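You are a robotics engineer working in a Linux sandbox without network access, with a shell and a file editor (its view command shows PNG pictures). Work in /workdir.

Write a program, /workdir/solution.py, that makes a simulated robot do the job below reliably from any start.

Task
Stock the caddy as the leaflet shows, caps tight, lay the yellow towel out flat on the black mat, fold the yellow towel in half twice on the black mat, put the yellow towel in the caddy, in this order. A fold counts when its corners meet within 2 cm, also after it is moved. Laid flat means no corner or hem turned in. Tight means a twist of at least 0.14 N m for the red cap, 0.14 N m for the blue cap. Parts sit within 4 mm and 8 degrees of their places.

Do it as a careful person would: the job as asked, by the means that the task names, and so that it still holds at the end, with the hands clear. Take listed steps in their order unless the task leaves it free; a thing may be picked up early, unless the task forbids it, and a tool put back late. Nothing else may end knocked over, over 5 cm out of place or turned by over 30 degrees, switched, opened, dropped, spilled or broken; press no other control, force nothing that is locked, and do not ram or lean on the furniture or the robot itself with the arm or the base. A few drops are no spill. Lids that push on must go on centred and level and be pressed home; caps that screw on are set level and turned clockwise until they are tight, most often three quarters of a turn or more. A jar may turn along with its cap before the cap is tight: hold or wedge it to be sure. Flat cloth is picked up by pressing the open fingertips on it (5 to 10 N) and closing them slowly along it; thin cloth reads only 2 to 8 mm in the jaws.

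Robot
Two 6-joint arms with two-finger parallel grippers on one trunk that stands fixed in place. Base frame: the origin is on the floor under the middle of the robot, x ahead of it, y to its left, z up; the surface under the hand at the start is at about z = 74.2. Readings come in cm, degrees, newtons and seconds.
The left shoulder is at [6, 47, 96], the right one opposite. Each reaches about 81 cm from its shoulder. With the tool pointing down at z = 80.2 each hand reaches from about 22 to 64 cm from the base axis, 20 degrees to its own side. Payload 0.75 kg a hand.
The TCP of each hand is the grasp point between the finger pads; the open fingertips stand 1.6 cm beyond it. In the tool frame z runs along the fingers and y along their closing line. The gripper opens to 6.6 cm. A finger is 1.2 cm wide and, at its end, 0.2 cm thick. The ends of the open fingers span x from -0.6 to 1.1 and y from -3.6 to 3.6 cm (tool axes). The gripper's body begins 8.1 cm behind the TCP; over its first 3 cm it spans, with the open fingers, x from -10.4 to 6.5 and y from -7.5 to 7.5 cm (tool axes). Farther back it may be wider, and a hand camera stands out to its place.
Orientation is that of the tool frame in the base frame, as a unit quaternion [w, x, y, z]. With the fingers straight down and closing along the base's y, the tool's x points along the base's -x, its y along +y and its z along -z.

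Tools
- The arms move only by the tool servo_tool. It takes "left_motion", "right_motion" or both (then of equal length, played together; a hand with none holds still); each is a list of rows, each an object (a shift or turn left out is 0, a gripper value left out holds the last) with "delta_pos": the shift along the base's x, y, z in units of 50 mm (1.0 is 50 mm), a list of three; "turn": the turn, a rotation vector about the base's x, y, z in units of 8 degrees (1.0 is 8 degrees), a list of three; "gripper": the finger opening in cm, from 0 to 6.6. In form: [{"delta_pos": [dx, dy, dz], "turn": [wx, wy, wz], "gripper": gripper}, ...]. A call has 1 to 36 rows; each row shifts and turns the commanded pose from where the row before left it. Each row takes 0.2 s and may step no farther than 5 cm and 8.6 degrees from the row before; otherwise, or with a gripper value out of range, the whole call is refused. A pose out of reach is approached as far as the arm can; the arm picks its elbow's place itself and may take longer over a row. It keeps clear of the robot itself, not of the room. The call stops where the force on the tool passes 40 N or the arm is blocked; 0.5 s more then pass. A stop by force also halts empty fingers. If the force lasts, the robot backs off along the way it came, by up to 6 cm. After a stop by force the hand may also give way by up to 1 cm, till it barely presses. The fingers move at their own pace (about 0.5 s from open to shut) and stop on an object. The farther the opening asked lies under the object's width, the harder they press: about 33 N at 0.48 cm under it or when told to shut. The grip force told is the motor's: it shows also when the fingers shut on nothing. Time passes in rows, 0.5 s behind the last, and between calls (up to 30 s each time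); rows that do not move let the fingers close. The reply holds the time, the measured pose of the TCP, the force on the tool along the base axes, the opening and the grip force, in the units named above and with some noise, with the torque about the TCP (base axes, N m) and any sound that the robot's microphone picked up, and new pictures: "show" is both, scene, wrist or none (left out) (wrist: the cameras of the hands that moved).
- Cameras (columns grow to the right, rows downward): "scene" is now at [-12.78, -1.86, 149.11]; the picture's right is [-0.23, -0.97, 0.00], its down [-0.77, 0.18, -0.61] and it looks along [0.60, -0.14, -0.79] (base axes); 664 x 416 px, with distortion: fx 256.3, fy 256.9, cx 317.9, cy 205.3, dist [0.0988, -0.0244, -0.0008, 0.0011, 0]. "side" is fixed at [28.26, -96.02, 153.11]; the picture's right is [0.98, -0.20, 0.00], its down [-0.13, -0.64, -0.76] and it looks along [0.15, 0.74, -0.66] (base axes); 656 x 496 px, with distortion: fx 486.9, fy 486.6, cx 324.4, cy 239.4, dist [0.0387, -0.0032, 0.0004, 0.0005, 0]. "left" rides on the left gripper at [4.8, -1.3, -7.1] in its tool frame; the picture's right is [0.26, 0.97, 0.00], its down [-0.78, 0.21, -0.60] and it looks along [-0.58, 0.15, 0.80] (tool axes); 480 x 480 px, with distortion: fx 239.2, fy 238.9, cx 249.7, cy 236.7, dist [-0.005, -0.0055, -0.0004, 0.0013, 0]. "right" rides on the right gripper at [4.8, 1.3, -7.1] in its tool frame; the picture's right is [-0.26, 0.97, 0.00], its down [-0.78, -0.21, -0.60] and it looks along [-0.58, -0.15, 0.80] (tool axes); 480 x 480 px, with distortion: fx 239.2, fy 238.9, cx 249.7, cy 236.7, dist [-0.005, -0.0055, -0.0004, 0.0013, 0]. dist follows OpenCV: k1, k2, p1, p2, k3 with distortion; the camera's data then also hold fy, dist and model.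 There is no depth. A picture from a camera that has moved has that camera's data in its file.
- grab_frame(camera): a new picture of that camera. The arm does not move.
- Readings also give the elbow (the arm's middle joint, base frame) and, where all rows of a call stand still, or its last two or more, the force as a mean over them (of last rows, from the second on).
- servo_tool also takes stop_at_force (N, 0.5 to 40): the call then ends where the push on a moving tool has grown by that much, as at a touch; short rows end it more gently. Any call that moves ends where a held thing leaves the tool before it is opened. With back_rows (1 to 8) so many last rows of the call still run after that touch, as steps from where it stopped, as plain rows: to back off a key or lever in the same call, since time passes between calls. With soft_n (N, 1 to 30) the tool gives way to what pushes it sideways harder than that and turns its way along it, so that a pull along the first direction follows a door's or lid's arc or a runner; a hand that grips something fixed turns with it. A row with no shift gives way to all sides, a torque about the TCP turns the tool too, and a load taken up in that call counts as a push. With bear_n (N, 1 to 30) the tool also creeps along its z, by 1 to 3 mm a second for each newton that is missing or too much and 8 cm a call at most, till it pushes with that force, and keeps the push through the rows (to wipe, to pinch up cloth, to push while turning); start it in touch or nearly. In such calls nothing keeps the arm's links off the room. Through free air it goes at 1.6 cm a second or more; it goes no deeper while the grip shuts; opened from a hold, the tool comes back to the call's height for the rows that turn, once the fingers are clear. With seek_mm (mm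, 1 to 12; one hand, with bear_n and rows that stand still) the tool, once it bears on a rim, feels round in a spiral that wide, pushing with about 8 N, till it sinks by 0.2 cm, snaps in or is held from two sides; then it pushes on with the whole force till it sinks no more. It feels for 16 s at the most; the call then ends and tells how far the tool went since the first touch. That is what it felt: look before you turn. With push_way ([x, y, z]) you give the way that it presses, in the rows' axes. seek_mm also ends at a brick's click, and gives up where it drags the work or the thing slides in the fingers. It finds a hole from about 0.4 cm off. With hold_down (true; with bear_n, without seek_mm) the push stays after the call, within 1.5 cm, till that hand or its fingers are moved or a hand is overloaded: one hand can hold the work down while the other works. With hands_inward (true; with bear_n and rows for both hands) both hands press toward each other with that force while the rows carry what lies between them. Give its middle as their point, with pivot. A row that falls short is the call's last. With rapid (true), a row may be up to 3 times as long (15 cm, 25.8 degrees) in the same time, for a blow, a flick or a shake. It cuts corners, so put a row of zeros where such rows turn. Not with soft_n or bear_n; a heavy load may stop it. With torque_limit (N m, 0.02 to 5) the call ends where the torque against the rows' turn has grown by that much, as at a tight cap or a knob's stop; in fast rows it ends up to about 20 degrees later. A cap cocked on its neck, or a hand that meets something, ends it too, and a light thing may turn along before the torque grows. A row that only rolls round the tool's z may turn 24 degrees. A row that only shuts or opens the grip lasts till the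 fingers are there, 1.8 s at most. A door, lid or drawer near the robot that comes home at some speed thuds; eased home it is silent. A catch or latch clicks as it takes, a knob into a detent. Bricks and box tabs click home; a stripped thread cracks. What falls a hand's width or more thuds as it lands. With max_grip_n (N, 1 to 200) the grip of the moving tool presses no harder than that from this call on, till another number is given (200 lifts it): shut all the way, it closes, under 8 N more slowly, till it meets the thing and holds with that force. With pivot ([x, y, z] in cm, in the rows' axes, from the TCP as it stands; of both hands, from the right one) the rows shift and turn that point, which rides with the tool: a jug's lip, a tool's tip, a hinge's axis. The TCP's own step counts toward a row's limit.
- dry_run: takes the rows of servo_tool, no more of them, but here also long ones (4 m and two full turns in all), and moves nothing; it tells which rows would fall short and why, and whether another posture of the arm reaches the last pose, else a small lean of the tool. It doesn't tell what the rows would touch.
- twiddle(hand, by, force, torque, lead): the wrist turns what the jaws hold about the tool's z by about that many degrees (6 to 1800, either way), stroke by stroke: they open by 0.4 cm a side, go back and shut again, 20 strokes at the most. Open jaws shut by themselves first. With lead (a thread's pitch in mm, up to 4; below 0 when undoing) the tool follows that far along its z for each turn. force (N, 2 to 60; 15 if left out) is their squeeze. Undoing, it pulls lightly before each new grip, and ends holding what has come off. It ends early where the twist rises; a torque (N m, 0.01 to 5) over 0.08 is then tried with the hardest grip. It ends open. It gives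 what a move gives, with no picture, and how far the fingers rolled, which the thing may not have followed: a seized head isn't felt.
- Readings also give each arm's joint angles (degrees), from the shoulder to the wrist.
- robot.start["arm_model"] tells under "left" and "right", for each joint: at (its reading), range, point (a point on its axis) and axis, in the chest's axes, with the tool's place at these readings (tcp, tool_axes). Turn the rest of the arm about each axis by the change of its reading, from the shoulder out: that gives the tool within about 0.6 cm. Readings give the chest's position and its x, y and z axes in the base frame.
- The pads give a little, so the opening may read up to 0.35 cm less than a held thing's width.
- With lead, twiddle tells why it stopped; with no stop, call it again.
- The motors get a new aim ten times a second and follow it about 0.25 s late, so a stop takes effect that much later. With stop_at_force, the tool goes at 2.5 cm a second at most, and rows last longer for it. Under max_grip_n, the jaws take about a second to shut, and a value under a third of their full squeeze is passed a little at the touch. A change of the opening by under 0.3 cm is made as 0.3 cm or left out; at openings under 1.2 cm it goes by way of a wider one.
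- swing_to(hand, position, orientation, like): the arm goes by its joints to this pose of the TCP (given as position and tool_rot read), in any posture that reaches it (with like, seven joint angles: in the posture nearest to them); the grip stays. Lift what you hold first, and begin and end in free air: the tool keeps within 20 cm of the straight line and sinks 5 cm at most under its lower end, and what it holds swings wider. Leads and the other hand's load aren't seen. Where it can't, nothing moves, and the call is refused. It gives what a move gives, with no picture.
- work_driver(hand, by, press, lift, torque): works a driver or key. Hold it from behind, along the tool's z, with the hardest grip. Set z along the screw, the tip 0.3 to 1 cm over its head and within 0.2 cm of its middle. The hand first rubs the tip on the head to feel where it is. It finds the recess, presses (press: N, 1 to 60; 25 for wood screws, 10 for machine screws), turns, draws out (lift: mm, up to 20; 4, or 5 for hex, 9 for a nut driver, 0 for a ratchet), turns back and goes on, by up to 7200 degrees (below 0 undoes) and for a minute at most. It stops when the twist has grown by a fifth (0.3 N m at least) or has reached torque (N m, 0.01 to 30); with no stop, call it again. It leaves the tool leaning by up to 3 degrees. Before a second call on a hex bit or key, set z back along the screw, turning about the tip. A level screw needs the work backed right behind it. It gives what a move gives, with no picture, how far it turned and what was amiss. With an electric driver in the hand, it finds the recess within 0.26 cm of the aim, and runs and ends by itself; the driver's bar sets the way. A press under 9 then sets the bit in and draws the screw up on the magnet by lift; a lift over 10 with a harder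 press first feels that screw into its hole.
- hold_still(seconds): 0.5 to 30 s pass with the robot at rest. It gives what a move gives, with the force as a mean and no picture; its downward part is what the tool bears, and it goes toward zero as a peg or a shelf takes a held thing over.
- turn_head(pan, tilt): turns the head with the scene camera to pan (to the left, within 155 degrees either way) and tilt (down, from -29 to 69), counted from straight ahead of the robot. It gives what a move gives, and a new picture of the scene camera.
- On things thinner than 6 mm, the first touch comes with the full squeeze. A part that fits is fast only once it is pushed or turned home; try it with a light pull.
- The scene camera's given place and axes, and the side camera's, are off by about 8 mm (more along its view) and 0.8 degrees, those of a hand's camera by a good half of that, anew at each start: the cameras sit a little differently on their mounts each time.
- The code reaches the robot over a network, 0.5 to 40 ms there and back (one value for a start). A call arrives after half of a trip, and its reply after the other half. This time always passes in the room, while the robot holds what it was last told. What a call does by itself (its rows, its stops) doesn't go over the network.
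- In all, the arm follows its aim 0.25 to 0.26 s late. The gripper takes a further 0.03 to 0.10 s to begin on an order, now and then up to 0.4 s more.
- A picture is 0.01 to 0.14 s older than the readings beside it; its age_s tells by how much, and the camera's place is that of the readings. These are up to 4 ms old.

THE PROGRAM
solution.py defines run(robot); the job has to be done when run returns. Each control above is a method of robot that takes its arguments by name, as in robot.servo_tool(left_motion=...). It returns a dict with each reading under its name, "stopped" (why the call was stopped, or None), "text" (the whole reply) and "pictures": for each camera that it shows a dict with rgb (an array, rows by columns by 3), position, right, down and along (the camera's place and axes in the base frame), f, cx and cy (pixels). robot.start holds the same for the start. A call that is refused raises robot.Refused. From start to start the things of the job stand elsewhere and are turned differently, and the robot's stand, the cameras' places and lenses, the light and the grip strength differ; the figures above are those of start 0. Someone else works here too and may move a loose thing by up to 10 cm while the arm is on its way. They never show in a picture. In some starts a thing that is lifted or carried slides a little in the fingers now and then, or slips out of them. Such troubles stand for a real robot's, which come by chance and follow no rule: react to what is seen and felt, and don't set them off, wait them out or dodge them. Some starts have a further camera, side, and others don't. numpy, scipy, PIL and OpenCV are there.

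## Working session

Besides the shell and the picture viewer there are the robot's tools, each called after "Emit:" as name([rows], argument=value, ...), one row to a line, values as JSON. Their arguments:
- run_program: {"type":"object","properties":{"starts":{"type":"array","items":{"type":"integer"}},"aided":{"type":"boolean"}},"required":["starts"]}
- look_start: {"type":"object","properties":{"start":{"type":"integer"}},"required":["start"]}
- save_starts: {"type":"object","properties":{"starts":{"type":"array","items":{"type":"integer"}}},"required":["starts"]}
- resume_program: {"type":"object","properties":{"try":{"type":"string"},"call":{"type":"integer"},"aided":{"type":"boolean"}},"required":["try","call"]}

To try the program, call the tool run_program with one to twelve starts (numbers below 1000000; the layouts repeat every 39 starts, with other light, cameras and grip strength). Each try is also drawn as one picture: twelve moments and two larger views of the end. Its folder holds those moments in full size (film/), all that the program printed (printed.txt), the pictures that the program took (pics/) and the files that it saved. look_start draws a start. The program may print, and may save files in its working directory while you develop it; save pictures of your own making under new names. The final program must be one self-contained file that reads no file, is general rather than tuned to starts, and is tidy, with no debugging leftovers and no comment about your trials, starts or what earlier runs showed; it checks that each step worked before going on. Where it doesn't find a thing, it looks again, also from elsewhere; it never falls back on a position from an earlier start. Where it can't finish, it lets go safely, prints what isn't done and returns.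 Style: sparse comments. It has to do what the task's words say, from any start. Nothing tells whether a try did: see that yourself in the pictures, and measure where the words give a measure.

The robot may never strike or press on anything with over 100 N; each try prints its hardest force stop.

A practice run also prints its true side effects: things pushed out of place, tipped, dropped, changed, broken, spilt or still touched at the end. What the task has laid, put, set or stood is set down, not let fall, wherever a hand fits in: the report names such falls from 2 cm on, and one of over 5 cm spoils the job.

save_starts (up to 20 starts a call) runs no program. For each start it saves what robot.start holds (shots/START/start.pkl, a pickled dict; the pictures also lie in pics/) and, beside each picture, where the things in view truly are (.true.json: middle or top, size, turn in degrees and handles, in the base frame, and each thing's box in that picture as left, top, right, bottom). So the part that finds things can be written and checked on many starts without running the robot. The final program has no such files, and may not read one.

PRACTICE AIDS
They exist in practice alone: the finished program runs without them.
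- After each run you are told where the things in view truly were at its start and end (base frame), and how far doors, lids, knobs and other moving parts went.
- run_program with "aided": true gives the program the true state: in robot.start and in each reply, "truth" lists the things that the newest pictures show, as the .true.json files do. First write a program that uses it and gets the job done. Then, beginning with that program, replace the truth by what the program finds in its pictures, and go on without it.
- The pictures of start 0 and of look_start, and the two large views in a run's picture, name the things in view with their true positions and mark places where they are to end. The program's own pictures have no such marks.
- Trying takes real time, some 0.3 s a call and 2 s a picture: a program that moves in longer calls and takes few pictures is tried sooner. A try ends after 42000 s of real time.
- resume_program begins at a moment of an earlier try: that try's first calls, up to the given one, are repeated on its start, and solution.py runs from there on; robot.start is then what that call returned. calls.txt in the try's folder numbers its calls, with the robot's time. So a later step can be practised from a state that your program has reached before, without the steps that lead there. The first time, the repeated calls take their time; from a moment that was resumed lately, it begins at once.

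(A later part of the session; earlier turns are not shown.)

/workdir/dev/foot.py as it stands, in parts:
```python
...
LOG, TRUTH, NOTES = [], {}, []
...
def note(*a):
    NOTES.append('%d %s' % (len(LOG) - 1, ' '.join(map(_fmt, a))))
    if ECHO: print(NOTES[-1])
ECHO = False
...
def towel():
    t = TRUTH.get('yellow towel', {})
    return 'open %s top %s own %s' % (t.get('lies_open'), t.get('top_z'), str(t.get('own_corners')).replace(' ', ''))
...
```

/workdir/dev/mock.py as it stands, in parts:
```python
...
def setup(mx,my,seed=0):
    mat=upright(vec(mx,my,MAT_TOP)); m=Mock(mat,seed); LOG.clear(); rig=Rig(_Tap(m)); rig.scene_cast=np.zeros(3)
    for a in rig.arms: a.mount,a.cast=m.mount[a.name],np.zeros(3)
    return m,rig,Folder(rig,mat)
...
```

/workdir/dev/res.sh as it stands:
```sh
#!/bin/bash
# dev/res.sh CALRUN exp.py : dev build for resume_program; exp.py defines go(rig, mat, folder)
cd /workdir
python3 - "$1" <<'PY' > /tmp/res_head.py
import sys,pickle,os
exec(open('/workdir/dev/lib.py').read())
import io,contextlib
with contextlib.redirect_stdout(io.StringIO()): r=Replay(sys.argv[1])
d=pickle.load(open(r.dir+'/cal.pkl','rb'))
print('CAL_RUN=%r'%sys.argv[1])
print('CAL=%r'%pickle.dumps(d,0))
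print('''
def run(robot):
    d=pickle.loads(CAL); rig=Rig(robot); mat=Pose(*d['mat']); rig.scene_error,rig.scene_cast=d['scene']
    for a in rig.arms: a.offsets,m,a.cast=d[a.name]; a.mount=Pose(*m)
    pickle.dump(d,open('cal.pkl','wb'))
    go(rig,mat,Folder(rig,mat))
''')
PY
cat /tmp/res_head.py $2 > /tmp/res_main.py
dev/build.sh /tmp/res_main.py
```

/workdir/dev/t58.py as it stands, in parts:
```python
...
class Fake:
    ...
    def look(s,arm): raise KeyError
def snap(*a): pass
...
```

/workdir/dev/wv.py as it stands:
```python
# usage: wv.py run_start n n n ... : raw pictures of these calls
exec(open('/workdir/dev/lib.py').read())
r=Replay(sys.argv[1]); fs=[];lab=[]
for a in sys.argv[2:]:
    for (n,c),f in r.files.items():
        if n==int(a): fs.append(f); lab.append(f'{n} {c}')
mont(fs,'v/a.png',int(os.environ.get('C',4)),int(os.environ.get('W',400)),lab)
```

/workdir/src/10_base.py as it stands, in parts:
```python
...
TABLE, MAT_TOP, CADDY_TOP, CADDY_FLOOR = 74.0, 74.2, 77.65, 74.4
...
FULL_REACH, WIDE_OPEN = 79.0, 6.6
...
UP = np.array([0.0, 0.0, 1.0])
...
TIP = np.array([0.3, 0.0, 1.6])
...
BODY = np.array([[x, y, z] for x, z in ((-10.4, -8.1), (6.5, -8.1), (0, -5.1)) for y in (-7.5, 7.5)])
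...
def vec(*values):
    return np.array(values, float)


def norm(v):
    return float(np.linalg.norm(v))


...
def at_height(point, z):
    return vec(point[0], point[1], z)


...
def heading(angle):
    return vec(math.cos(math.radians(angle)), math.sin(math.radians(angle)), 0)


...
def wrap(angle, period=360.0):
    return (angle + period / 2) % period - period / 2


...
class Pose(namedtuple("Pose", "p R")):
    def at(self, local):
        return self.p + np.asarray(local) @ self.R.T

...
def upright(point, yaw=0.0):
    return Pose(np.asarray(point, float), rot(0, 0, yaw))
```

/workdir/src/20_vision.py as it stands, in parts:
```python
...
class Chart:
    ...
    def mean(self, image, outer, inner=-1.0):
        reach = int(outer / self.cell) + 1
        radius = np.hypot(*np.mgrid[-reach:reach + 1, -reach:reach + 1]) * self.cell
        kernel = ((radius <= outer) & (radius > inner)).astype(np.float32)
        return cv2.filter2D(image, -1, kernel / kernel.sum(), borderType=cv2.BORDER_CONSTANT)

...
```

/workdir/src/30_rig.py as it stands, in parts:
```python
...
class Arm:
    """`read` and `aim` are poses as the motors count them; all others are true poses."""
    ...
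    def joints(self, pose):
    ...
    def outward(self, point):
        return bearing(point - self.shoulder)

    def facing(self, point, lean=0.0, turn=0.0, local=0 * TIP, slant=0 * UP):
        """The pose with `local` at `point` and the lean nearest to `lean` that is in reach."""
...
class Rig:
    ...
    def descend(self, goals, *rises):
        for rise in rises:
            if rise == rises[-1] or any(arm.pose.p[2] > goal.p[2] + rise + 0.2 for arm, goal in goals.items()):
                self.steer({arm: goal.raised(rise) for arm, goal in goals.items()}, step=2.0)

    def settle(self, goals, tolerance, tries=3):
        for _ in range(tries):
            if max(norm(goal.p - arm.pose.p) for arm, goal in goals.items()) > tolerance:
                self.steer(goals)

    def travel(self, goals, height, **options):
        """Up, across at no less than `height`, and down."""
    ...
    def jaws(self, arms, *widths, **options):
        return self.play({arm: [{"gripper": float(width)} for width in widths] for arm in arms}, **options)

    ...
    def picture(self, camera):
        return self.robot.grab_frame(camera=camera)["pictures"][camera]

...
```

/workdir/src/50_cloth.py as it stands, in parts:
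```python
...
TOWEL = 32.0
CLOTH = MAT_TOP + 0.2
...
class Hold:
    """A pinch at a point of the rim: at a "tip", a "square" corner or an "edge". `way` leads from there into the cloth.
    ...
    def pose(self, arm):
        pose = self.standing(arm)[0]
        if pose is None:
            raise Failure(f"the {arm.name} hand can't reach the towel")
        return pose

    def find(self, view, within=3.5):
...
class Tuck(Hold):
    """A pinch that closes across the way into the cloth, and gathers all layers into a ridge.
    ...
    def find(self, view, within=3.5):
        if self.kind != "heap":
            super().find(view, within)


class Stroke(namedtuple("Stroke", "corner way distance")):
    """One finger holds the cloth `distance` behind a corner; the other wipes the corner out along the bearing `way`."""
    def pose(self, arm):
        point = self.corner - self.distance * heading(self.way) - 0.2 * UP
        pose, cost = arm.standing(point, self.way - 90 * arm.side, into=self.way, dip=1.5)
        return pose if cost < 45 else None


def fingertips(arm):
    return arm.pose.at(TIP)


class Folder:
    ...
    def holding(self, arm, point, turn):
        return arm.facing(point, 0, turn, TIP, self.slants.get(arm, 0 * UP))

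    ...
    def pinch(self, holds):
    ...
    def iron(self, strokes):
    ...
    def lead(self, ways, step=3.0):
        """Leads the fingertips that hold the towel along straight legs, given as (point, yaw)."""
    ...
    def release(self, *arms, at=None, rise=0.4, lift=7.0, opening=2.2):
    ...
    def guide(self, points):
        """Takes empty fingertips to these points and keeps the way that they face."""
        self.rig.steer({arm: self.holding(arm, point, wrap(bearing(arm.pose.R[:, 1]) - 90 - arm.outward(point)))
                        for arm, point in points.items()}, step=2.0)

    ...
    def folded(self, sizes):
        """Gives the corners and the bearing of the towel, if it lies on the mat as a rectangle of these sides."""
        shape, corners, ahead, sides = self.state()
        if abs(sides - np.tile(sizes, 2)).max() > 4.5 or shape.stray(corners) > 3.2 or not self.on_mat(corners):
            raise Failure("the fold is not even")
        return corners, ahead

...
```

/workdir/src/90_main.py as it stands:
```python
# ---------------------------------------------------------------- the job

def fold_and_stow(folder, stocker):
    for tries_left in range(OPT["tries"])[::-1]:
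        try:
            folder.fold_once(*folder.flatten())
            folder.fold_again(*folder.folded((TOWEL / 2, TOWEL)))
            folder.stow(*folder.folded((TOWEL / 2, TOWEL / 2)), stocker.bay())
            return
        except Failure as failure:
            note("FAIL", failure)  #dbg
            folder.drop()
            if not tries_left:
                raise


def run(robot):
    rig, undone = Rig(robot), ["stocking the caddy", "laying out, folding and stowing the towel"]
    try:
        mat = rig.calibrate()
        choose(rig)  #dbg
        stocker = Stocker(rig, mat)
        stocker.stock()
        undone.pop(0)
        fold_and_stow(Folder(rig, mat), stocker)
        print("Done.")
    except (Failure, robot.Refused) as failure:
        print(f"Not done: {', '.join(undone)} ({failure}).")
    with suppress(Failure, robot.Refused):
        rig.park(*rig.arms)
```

```bash
cd /workdir
cat > dev/x2.py <<'E'
def watch(rig, tag):
    rig.picture("left"); rig.picture("right"); note("@" + tag, "right", towel())

def flip(self, corners, ahead, psi=-90):
    rig, (left, right) = self.rig, self.rig.arms
    along, across = heading(ahead), heading(ahead + 90)
    holds = {right: Tuck(corners[0], ahead + 45, "stack", 2.4, WIDE_OPEN, 2),
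             left: Hold(corners[3], ahead - 45, "tip", ahead, 2.4, -1.0 * across, ahead - 90, 1, 33)}
    holds[left].step = 0.3
    self.pinch({right: holds[right]})
    self.slants[right] = 34 * across
    self.lead({right: [(at_height(self.held[right][0], CLOTH + 3), ahead + 45)]})
    snap(rig, right, "leant")
    self.pinch({left: holds[left]})
    self.slants[left] = -self.slants[right]
    apart = max((holds[left].point + holds[left].grip - self.held[right][0]) @ across - 1, 10.0)
    draw = (max(self.near + 5, 33) - np.mean(corners, 0)[0]) * along
    mark, spine = Hold(corners[1] + draw, ahead + 135, "square"), np.mean(corners, 0) + draw
    start = at_height(self.held[right][0] + ((spine - self.held[right][0]) @ along) * along, CLOTH)

    def over(point, k):
        return {left: [(point + apart * across, ahead - 90)], right: [(point, ahead + 45 + k * psi)]}

    for by, height, k in ((-10.5, 10.5, 0), (-5, 12, 0.2), (1, 12, 0.6), (TOWEL / 2 - 7.5, 6.5, 1)):
        self.lead(over(start + by * along + height * UP, k), 2.0)
        if height < 11: watch(rig, "over")
    mark.find(rig.look(right))
    note("end", mark.point, holds[right].grip, apart)
    self.lead(over(mark.point + 4.0 * heading(mark.way) + 3.5 * UP, 1), 1.5)
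    self.release(left, rise=1.6, lift=5.0)
    self.guide({left: fingertips(left) + vec(-4, 8, 5)})
    rig.travel({left: left.facing(mark.point + vec(-14, 15, 15), 20)}, 0, grip=WIDE_OPEN)
    watch(rig, "M1")
    return mark.point

def land(self, mark, ahead, psi=-90, lean=30, rise=2.0, inset=4.0, opening=5.0):
    rig, right = self.rig, self.rig.right
    self.slants = {right: lean * heading(ahead + 135)}
    end = mark + inset * heading(ahead + 135)
    self.lead({right: [(end + 3.3 * UP, ahead + 45 + psi)]}, 1.5)
    goal = {right: self.holding(right, at_height(end, MAT_TOP + rise), self.held[right][1])}
    rig.descend(goal, 0.0); rig.settle(goal, 0.3, 2)
    note("at", fingertips(right), end); watch(rig, "down")
    rig.jaws([right], 2.0, opening); watch(rig, "opened")
    del self.held[right]
    self.guide({right: fingertips(right) + 7 * UP}); watch(rig, "freed")
    self.slants = {}
E
cat > dev/e19_.py <<'E'
def go(rig, mat, f):
    corners, ahead = f.folded((TOWEL / 2, TOWEL))
    mark = flip(f, corners, ahead)
    land(f, mark, ahead)
    f.iron({rig.right: Stroke(mark, ahead - 45, 5.5)})
    watch(rig, "ironed")
    print("\n".join(n[:150] for n in NOTES if n.split()[1] in ("@M1", "@freed", "@ironed", "end", "FAIL")))
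E
cat dev/x2.py dev/e19_.py > dev/e19.py; sed -n 90,140p dev/mock.py; cat dev/build.sh
```

```text
    ECHO=False
    for kv in sys.argv[4:]: OPT[kv.split('=')[0]]=float(kv.split('=')[1])
    class St:
        def bay(self): return upright(at_height(f.mat.p+vec(-6.5,-36.5,0),CADDY_FLOOR))
    exec(open('/workdir/src/90_main.py').read()); OPT['rounds']=int(OPT['rounds'])
    if OPT.get('lax'): f.folded=lambda sizes: f.state()[1:3]; f.left_behind=lambda arm: 0
    try: fold_and_stow(f,St())
    except Exception: print(traceback.format_exc()[-600:])
    print('\n'.join(n[:130] for n in NOTES if n.split()[1] in('FAIL','state','judged','end','@peeled','folded','stowed','RESYNC'))); print('clock',m.clock,'gap',m.gap)
    mont(m.film,'/workdir/v/mock.png',8,200)
#!/bin/bash
# dev/build.sh [main file] -> dev build;  dev/build.sh final -> clean build
cd /workdir
if [ "$1" = final ]; then cat src/[1-9]*.py | grep -v '#dbg' > solution.py
else cat src/[1-8]*.py ${1:-src/90_main.py} dev/foot.py > solution.py; fi
python3 -c "import ast;ast.parse(open('solution.py').read())" && wc -l solution.py
```

```bash
cd /workdir && cat > dev/mk2.py <<'E'
# usage: mk2.py exp.py matx maty [packet] : runs go() in the mock on a strip (or a packet)
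import sys
src=open('/workdir/dev/mock.py').read().split("if __name__")[0]; exec(src)
m,rig,f=setup(float(sys.argv[2]),float(sys.argv[3])); ECHO=False
x=max(f.near+20,46.5); y=min(f.mat.p[1]+4.3,-17)-2
lo,hi=(x-16,x+16) if len(sys.argv)<5 else (max(f.near+5,33),max(f.near+5,33)+16)
m.x=np.column_stack([lo+m.uv[:,0]/32*(hi-lo),y+m.uv[:,1]/2,np.full(len(m.uv),74.35)]); m.v=0*m.x
m.l=np.linalg.norm(m.x[m.a]-m.x[m.b],axis=1); m.uv=m.x[:,:2].copy()
f.left_behind=lambda arm:0
exec(open(sys.argv[1]).read())
try: go(rig,f.mat,f)
except Exception: print(traceback.format_exc()[-700:])
print('\n'.join(n[:140] for n in NOTES if n.split()[1] in('FAIL','RESYNC','at','grip','find'))); print('clock',m.clock,'gap',m.gap)
E
for m in "44.5 -8" "49.5 -18" "44.5 -23"; do python3 dev/mk2.py dev/e19.py $m; done
```

```text
32 end [45.19 -15.90 74.40] [1.42 1.35 0.00] 11.58
39 @freed left open None top 78.0 own [[41.3,-11.8,77.2],[45.8,-17.1,74.4],[44.2,-1.5,74.4],[39.5,-0.0,74.8]]
43 @M1 right open None top 78.0 own [[41.3,-11.8,77.2],[45.8,-17.1,74.4],[44.2,-1.5,74.4],[39.5,-0.0,74.8]]
53 @freed right open None top 76.4 own [[41.9,-12.3,74.4],[45.8,-17.1,74.4],[44.2,-1.5,74.4],[39.5,-0.0,74.9]]
63 @ironed right open None top 76.4 own [[41.9,-12.3,74.4],[45.8,-17.1,74.4],[44.2,-1.5,74.4],[39.5,-0.0,74.9]]
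65 @ironed right open None top 76.4 own [[41.9,-12.3,74.4],[45.8,-17.1,74.4],[44.2,-1.5,74.4],[39.5,-0.0,74.9]]
3 find stack [30.55 -19.00 74.40] [0.30 0.00 0.00] 1.21 96.26 [1.33 1.43 0.00]
11 grip [1.42 1.35 0.00] 0.25 0
15 find tip [29.95 -3.65 74.40] [-0.80 -0.90 0.00] -1.04 92.52 [2.40 -1.00 0.00]
23 grip [2.64 -1.42 0.00] 0.25 0
32 find square [45.19 -15.90 74.40] [-3.75 3.35 0.00] -5.17 76.71 [-1.98 1.98 0.00]
45 at [42.48 -13.03 76.17] [42.36 -13.07 74.40]
clock 54.299999999997986 gap (np.float64(2.630425994055288), array([31.19, -0.9 , 89.4 ]), array([ 41.36, -11.89,  80.82]))
32 end [45.67 -15.80 74.40] [1.42 1.34 0.00] 11.55
39 @freed left open None top 78.0 own [[41.8,-11.7,77.2],[46.1,-17.8,74.4],[45.3,-1.7,74.4],[40.1,0.1,74.7]]
43 @M1 right open None top 78.0 own [[41.8,-11.7,77.2],[46.1,-17.8,74.4],[45.3,-1.7,74.4],[40.1,0.1,74.7]]
53 @freed right open None top 76.5 own [[42.4,-12.2,74.4],[46.1,-17.8,74.4],[45.3,-1.7,74.4],[40.1,0.1,74.7]]
63 @ironed right open None top 76.5 own [[42.4,-12.2,74.4],[46.1,-17.8,74.4],[45.3,-1.7,74.4],[40.1,0.1,74.7]]
65 @ironed right open None top 76.5 own [[42.4,-12.2,74.4],[46.1,-17.8,74.4],[45.3,-1.7,74.4],[40.1,0.1,74.7]]
3 find stack [32.55 -19.00 74.40] [0.30 0.00 0.00] 1.21 96.26 [1.33 1.43 0.00]
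11 grip [1.42 1.34 0.00] 0.25 0
15 find tip [31.95 -3.70 74.40] [-0.30 -0.70 0.00] -0.31 93.54 [2.40 -1.00 0.00]
23 grip [2.65 -1.41 0.00] 0.25 0
32 find square [45.67 -15.80 74.40] [-4.20 3.20 0.00] -4.05 80.07 [-1.98 1.98 0.00]
45 at [42.97 -12.93 76.17] [42.85 -12.97 74.40]
clock 54.299999999997986 gap (np.float64(2.6461551262830074), array([31.67, -0.8 , 89.4 ]), array([ 42.82, -12.7 ,  83.68]))
32 end [44.99 -17.65 74.40] [1.42 1.35 0.00] 11.58
39 @freed left open None top 78.1 own [[41.0,-13.5,77.2],[45.4,-19.7,74.4],[44.1,-3.4,74.4],[39.2,-1.9,75.0]]
43 @M1 right open None top 78.1 own [[41.0,-13.5,77.2],[45.4,-19.7,74.4],[44.1,-3.4,74.4],[39.2,-1.9,75.0]]
53 @freed right open None top 76.4 own [[41.7,-14.2,74.4],[45.4,-19.7,74.4],[44.1,-3.4,74.4],[39.3,-1.9,75.1]]
63 @ironed right open None top 76.4 own [[41.7,-14.2,74.4],[45.4,-19.7,74.4],[44.1,-3.4,74.4],[39.3,-1.9,75.1]]
65 @ironed right open None top 76.4 own [[41.7,-14.2,74.4],[45.4,-19.7,74.4],[44.1,-3.4,74.4],[39.3,-1.9,75.1]]
3 find stack [30.55 -20.75 74.40] [0.30 0.00 0.00] 1.28 95.98 [1.33 1.43 0.00]
11 grip [1.42 1.35 0.00] 0.25 0
15 find tip [30.00 -5.40 74.40] [-0.50 -0.90 0.00] -1.28 94.76 [2.40 -1.00 0.00]
23 grip [2.63 -1.42 0.00] 0.25 0
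32 find square [44.99 -17.65 74.40] [-4.20 3.10 0.00] -3.69 77.92 [-1.98 1.98 0.00]
45 at [42.28 -14.78 76.16] [42.16 -14.82 74.40]
clock 54.099999999998 gap (np.float64(2.5738649825151607), array([30.99, -2.65, 89.4 ]), array([ 41.16, -13.64,  80.82]))
```

```bash
cd /workdir && sed -i 's/vec(-14, 15, 15), 20/vec(-15, 19, 13), 24/' dev/x2.py && cat dev/x2.py dev/e19_.py > dev/e19.py && python3 dev/mk2.py dev/e19.py 44.5 -8 | tail -1 && dev/res.sh 042_start10 dev/e19.py && sed -n 470,477p runs/042_start10/calls.txt | cut -c1-150
```

```text
clock 54.299999999997986 gap (np.float64(3.140175465596975), array([22.5 , -5.43, 86.39]), array([ 22.71, -18.37,  86.35]))
1792 solution.py
470 602.4 s servo_tool
471 602.4 s grab_frame
472 603.7 s servo_tool
473 603.7 s grab_frame
474 607.2 s servo_tool
475 607.2 s grab_frame
476 611.2 s servo_tool
477 612.1 s servo_tool
```

Emit:
resume_program(try="042_start10", call=474, aided=true)

```text
start 10: the program ran to its end; ended at 643 s after 32 calls; force stops 0; side effects: wj towel is still touched; picture: runs/043_start10/film.png
truly, at the start (base frame, cm): red sample bottle middle [35.8, 30.6, 78.3], turned -122.0 degrees; blue sample bottle middle [26.2, 40.3, 78.3], turned 93.0 degrees; red cap middle [39.5, 40.9, 74.8], turned 38.0 degrees; blue cap middle [34.9, 22.8, 74.8], turned 152.0 degrees; yellow towel middle [56.1, 29.8, 76.0], its own corners [[50.7, 27.7, 74.1], [54.9, 18.0, 74.1], [56.7, 20.4, 75.0], [50.5, 41.0, 74.1]], 20% lying open; black mat top [44.5, -8.0, 74.2], turned -90.0 degrees; caddy top [38.0, -44.5, 74.4], turned -90.0 degrees
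truly, at the end (base frame, cm): red sample bottle middle [52.7, -38.7, 78.7], turned 13.0 degrees; blue sample bottle middle [52.6, -50.3, 78.7], turned 173.0 degrees; red cap middle [52.7, -38.7, 82.5], turned 141.0 degrees; blue cap middle [52.6, -50.3, 82.5], turned -104.0 degrees; yellow towel middle [40.6, -14.2, 75.5], its own corners [[50.1, -22.0, 75.0], [40.8, -19.3, 82.7], [40.1, -18.4, 82.0], [49.9, -22.4, 74.8]], 28% lying open; black mat top [44.5, -8.0, 74.2], turned -90.0 degrees; caddy top [38.2, -44.5, 74.4], turned -90.0 degrees; caddy middle [41.7, -44.5, 75.8], turned -90.0 degrees; leaflet middle [78.8, -42.5, 87.3], turned -94.0 degrees
^^^^^^^^^^
  File "solution.py", line 1734, in go
    mark = flip(f, corners, ahead)
  File "solution.py", line 1711, in flip
    mark.find(rig.look(right))
    ~~~~~~~~~^^^^^^^^^^^^^^^^^
  File "solution.py", line 1113, in find
    raise Failure("the towel is not where it was")
<run_path>.Failure: the towel is not where it was
```

```bash
cd /workdir && cut -c1-170 runs/043_start10/notes.txt | head -30; python3 dev/wv.py 043_start10 $(grep -E "@|find" runs/043_start10/notes.txt | awk '{print $1; if($2=="@over") print $1-1}' | sort -un | tr '\n' ' ') 32
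```

```text
1 @survey 565.88 open 0.51 top 75.5 own [[62.1,-18.4,75.0],[30.3,-20.0,75.4],[30.0,-19.7,74.3],[62.2,-18.7,74.9]]
1 state 565.88 1.59 [15.28 32.27 15.25 33.52] 1.27 True 607.20 [31.00 -20.25] [63.25 -19.00] [63.50 -3.75] [30.00 -5.00]
3 find stack [30.50 -19.85 74.40] [-0.50 0.40 0.00] 1.10 103.83 [1.25 1.22 0.00]
8 pressed [-0.07 -0.21 -0.17] [31.83 -18.41 74.37]
10 @shut right open 0.49 top 77.2 own [[61.8,-18.7,75.0],[30.8,-17.8,77.1],[30.7,-18.5,75.8],[61.7,-19.0,74.7]]
11 grip [1.33 1.44 0.00] 0.26 31.20
12 led [31.78 -18.54 77.39] 0.26
13 @leant right open 0.46 top 80.1 own [[61.4,-18.8,74.9],[31.4,-19.6,79.8],[31.1,-19.5,78.4],[61.3,-19.2,74.8]]
15 find tip [29.60 -7.60 74.40] [-0.40 -2.60 0.00] 12.15 99.34 [2.43 -0.93 0.00]
20 pressed [-0.03 0.24 -0.48] [30.41 -8.84 74.69]
21 sweep 0.22 anchor slid [-0.60 -0.63 0.01] 
22 @shut left open 0.45 top 80.0 own [[61.4,-18.7,75.0],[31.3,-19.6,79.7],[30.9,-19.5,78.3],[61.2,-19.1,74.9]]
23 grip [2.46 -1.19 0.00] 0.22 31.20
24 led [22.33 -8.46 83.10] [22.78 -18.82 84.40] 0.26 0.22
26 @over right open 0.43 top 87.2 own [[50.0,-22.0,75.0],[22.4,-20.0,86.9],[22.1,-19.9,85.5],[49.9,-22.4,74.8]]
27 led [27.67 -8.20 85.88] [27.74 -18.75 86.09] 0.26 0.22
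28 led [33.51 -8.24 85.75] [33.48 -18.20 85.90] 0.26 0.22
29 led [40.67 -8.28 80.16] [40.71 -17.80 80.47] 0.26 0.22
31 @over right open 0.28 top 82.7 own [[50.1,-22.0,75.0],[40.8,-19.3,82.7],[40.1,-18.4,82.0],[49.9,-22.4,74.8]]
32 EXC Traceback (most recent call last):   File "solution.py", line 1787, in run     _run(_Tap(robot))     ~~~~^^^^^^^^^^^^^   File "solution.py", line 1683, in run     
```

View /workdir/v/a.png

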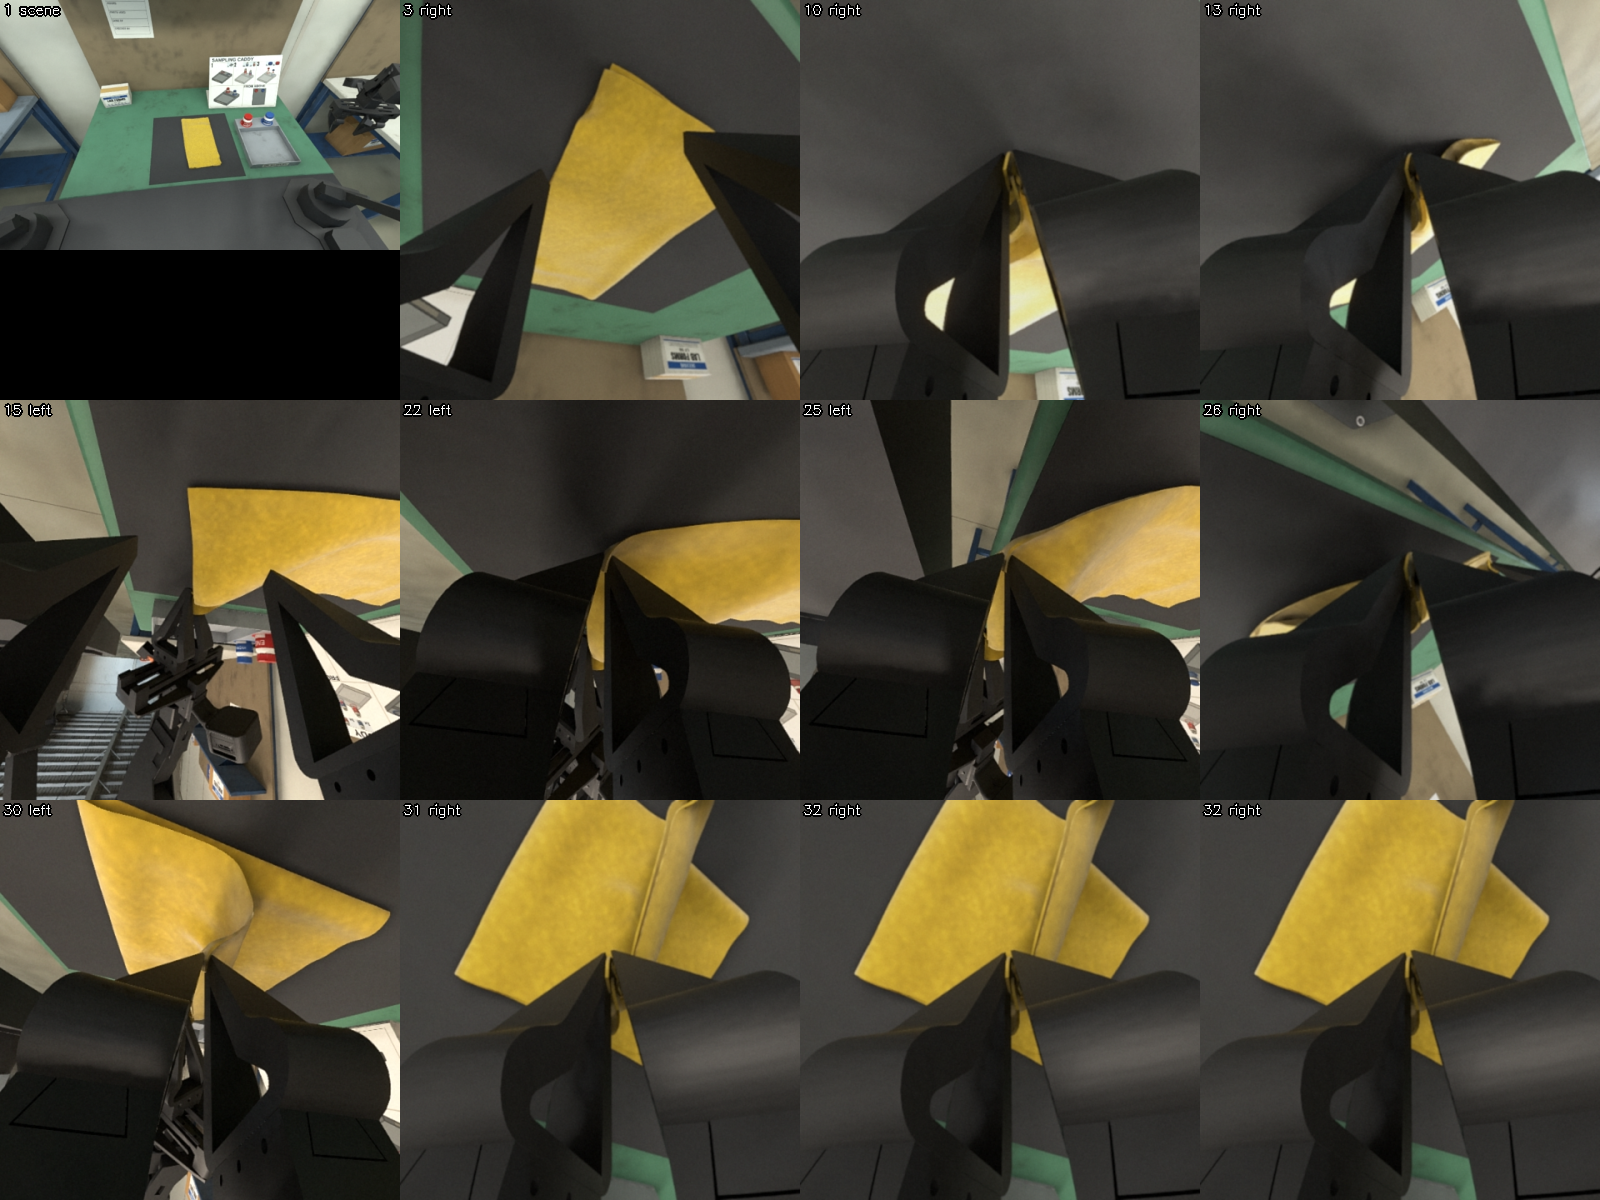

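```bash
cd /workdir && cat > dev/e20_.py <<'E'
def go(rig, mat, f):
    left, right = rig.arms; ahead = 1.6; across = heading(ahead + 90)
    f.held = {arm: (fingertips(arm), wrap(ahead + yaw - arm.outward(fingertips(arm)))) for arm, yaw in ((left, -90), (right, -45))}
    f.slants = {right: 34 * across, left: -34 * across}
    mark = vec(50.1, -22.3, CLOTH); point = mark + 4.0 * heading(ahead + 135) + 3.5 * UP
    f.lead({left: [(point + 10.5 * across, ahead - 90)], right: [(point, ahead - 45)]}, 1.5)
    f.release(left, rise=1.6, lift=5.0)
    f.guide({left: fingertips(left) + vec(-4, 8, 5)})
    rig.travel({left: left.facing(mark + vec(-15, 19, 13), 24)}, 0, grip=WIDE_OPEN)
    watch(rig, "M1")
    land(f, mark, ahead)
    f.iron({rig.right: Stroke(mark, ahead - 45, 5.5)})
    watch(rig, "ironed")
    print("\n".join(n[:150] for n in NOTES if n.split()[1] in ("@M1", "@down", "@opened", "@freed", "@ironed", "at", "FAIL")))
E
cat dev/x2.py dev/e20_.py > dev/e20.py && dev/res.sh 042_start10 dev/e20.py && tail -5 runs/043_start10/calls.txt
```

```text
1799 solution.py
502 641.5 s servo_tool
503 643.0 s servo_tool
504 643.0 s grab_frame
505 643.0 s grab_frame
506 643.0 s grab_frame
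```

Emit:
resume_program(try="043_start10", call=503, aided=true)

```text
start 10: the program ran to its end; ended at 669 s after 33 calls; force stops 0; side effects: none; picture: runs/044_start10/film.png
truly, at the start (base frame, cm): red sample bottle middle [35.8, 30.6, 78.3], turned -122.0 degrees; blue sample bottle middle [26.2, 40.3, 78.3], turned 93.0 degrees; red cap middle [39.5, 40.9, 74.8], turned 38.0 degrees; blue cap middle [34.9, 22.8, 74.8], turned 152.0 degrees; yellow towel middle [56.1, 29.8, 76.0], its own corners [[50.7, 27.7, 74.1], [54.9, 18.0, 74.1], [56.7, 20.4, 75.0], [50.5, 41.0, 74.1]], 20% lying open; black mat top [44.5, -8.0, 74.2], turned -90.0 degrees; caddy top [38.0, -44.5, 74.4], turned -90.0 degrees
truly, at the end (base frame, cm): red sample bottle middle [52.7, -38.7, 78.7], turned 13.0 degrees; blue sample bottle middle [52.6, -50.3, 78.7], turned 173.0 degrees; red cap middle [52.7, -38.7, 82.5], turned 141.0 degrees; blue cap middle [52.6, -50.3, 82.5], turned -104.0 degrees; yellow towel middle [44.5, -15.3, 74.6], its own corners [[50.3, -22.1, 74.4], [52.3, -25.4, 74.3], [53.1, -24.8, 74.8], [49.9, -22.5, 74.4]], 29% lying open; black mat top [44.5, -8.0, 74.2], turned -90.0 degrees; caddy top [38.2, -44.5, 74.4], turned -90.0 degrees; caddy middle [41.7, -44.5, 75.8], turned -90.0 degrees; leaflet middle [78.8, -42.5, 87.3], turned -94.0 degrees
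4 @down left open 0.24 top 80.2 own [[50.2,-22.0,75.0],[46.9,-20.4,80.2],[46.3,-19.4,79.4],[49.9,-22.4,74.8]]
7 @freed left open 0.23 top 80.2 own [[50.2,-22.0,75.0],[47.8,-21.7,80.2],[47.1,-20.7,79.4],[49.9,-22.4,74.8]]
11 @M1 right open 0.23 top 80.2 own [[50.2,-22.0,75.0],[47.8,-21.7,80.2],[47.2,-20.7,79.4],[49.9,-22.4,74.8]]
13 at [47.16 -19.50 76.28] [47.19 -19.55 74.40]
15 @down right open 0.24 top 78.6 own [[50.2,-22.0,74.4],[48.1,-20.3,78.6],[47.1,-19.7,77.9],[49.9,-22.5,74.3]]
18 @opened right open 0.24 top 79.2 own [[50.2,-22.0,74.6],[48.9,-21.5,79.2],[46.8,-17.4,78.5],[49.9,-22.4,74.6]]
21 @freed right open 0.29 top 76.3 own [[50.2,-22.0,74.5],[52.2,-25.0,74.3],[52.2,-24.6,75.3],[49.9,-22.5,74.4]]
31 @ironed right open 0.29 top 76.2 own [[50.3,-22.1,74.4],[52.3,-25.4,74.3],[53.1,-24.8,74.8],[49.9,-22.5,74.4]]
33 @ironed right open 0.29 top 76.2 own [[50.3,-22.1,74.4],[52.3,-25.4,74.3],[53.1,-24.8,74.8],[49.9,-22.5,74.4]]
```

```bash
cd /workdir && python3 dev/wv.py 044_start10 10 11 14 15 17 18 20 21 27 29 32 33
```

```text
(no output)
```

View /workdir/v/a.png

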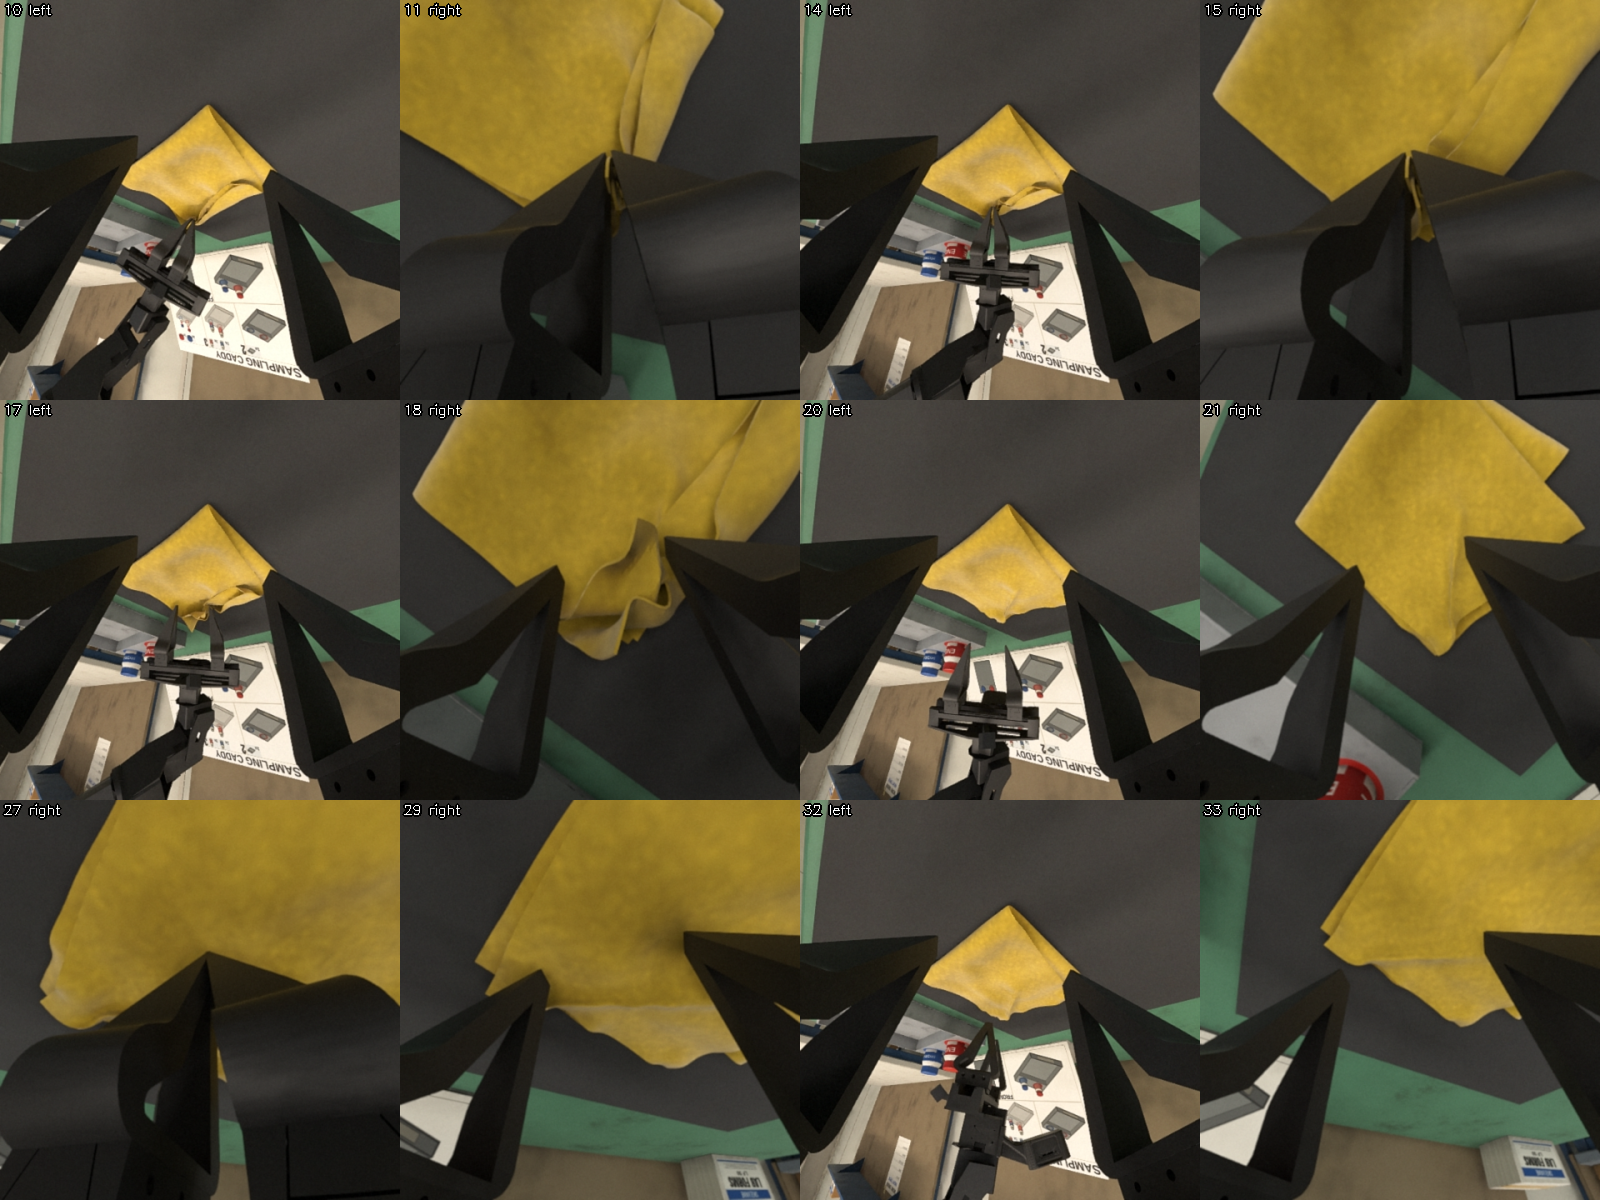

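```bash
cd /workdir && cat >> dev/x2.py <<'E'

def finish(rig, f, inset=7.2, **k):
    left, right = rig.arms; ahead = 1.6; along, across = heading(ahead), heading(ahead + 90)
    f.held = {arm: (fingertips(arm), wrap(ahead + yaw - arm.outward(fingertips(arm)))) for arm, yaw in ((left, -90), (right, -45))}
    f.slants = {right: 34 * across, left: -34 * across}
    mark = vec(50.1, -22.3, CLOTH); point = mark + inset * heading(ahead + 135) + 3.5 * UP
    f.lead({left: [(point + 10.2 * across + 1.5 * along, ahead - 90)], right: [(point, ahead - 45)]}, 1.5)
    f.release(left, rise=1.6, lift=5.0)
    f.guide({left: fingertips(left) + vec(-4, 8, 5)})
    rig.travel({left: left.facing(mark + vec(-15, 24, 15), 28)}, 0, grip=WIDE_OPEN)
    land(f, mark, ahead, inset=inset, **k)
    return mark, ahead

def lift_stack(f, mark, ahead):
    rig, arm, way = f.rig, f.rig.right, ahead + 135
    f.pinch({arm: Tuck(mark, way, "stack", 3.5, WIDE_OPEN, 4, -3)})
    return at_height(f.held[arm][0], CLOTH), way

def let_go(f, lean_way, lean, rise, opening=5.0):
    rig, arm = f.rig, f.rig.right
    f.slants = {arm: lean * heading(lean_way)}
    goal = {arm: f.holding(arm, at_height(f.held[arm][0], CADDY_FLOOR + rise), f.held[arm][1])}
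    rig.descend(goal, 0.0); note("at", fingertips(arm)); snap(rig, arm, "down")
    rig.jaws([arm], 2.0, opening); snap(rig, arm, "opened")
    del f.held[arm]
    f.guide({arm: fingertips(arm) + 9 * UP}); snap(rig, arm, "freed")
    f.slants = {}

def review(f, bay):
    rig, arm = f.rig, f.rig.right
    rig.travel({arm: arm.facing(bay.p + vec(4, 0, 0), 0, 0, vec(0, 0, 20))}, 88, grip=WIDE_OPEN); snap(rig, arm, "bay"); snap(rig, None, "end")
    print("\n".join(n[:150] for n in NOTES if n.split()[1] in ("@shut", "@down", "@opened", "@freed", "@end", "at", "FAIL", "grip")))
E
cat > dev/e21_.py <<'E'
def go(rig, mat, f):
    mark, ahead = finish(rig, f)
    arm, bay, length = rig.right, upright(vec(38.2, -44.5, CADDY_FLOOR)), 20.0
    start, way = lift_stack(f, mark, ahead)
    slope, yaw = heading(135), 135
    f.lead({arm: [(start + heading(way) + 7 * UP, None), (start + 7 * heading(way) + (length + 7) * UP, None)]}, 2.0)
    f.lead({arm: [(bay.p - 11 * slope + (length + 7) * UP, yaw)] + [(bay.p - 11 * slope + (length + 2) * UP, yaw)] * 2}, 2.0)
    snap(rig, None, "hang")
    f.lead({arm: [(bay.p + by * slope + height * UP, yaw) for by, height in ((-10, length), (-4.5, length - 2.5), (0, length - 7))]}, 1.5)
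    snap(rig, None, "half")
    f.slants = {arm: 12 * heading(-45)}
    f.lead({arm: [(bay.p + by * slope + height * UP, yaw) for by, height in ((3, 7), (3.7, 3.3))]}, 1.5)
    let_go(f, -45, 22, 2.2)
    review(f, bay)
E
cat dev/x2.py dev/e21_.py > dev/e21.py && dev/res.sh 042_start10 dev/e21.py && python3 - <<'E'
exec(open('/workdir/dev/lib.py').read())
a=Arm('right',-1); b=vec(38.2,-44.5,74.4)
for by,h,l in ((-11,27,0),(0,13,0),(3,7,12),(3.7,2.2,22)):
    p=b+by*heading(135)+h*UP; pose=a.facing(p,0,wrap(135-a.outward(p)),TIP,l*heading(-45)); print(a.joints(pose), pose.R[:,2], pose.at(BODY).min(0))
E
```

```text
1831 solution.py
[  -7.26    8.13   85.46    0.     86.41 -142.26] [ 0.  0. -1.] [ 33.11 -61.97 108.1 ]
[   4.85    2.39  121.54    0.     56.07 -130.15] [ 0.  0. -1.] [ 25.33 -54.19  94.1 ]
[  16.68    4.94  134.9   -18.24   35.78 -103.88] [ 0.15 -0.15 -0.98] [ 21.95 -50.54  87.89]
[ 24.98  14.37 140.18 -51.23  26.84 -63.45] [ 0.26 -0.26 -0.93] [ 20.7  -48.68  81.59]
```

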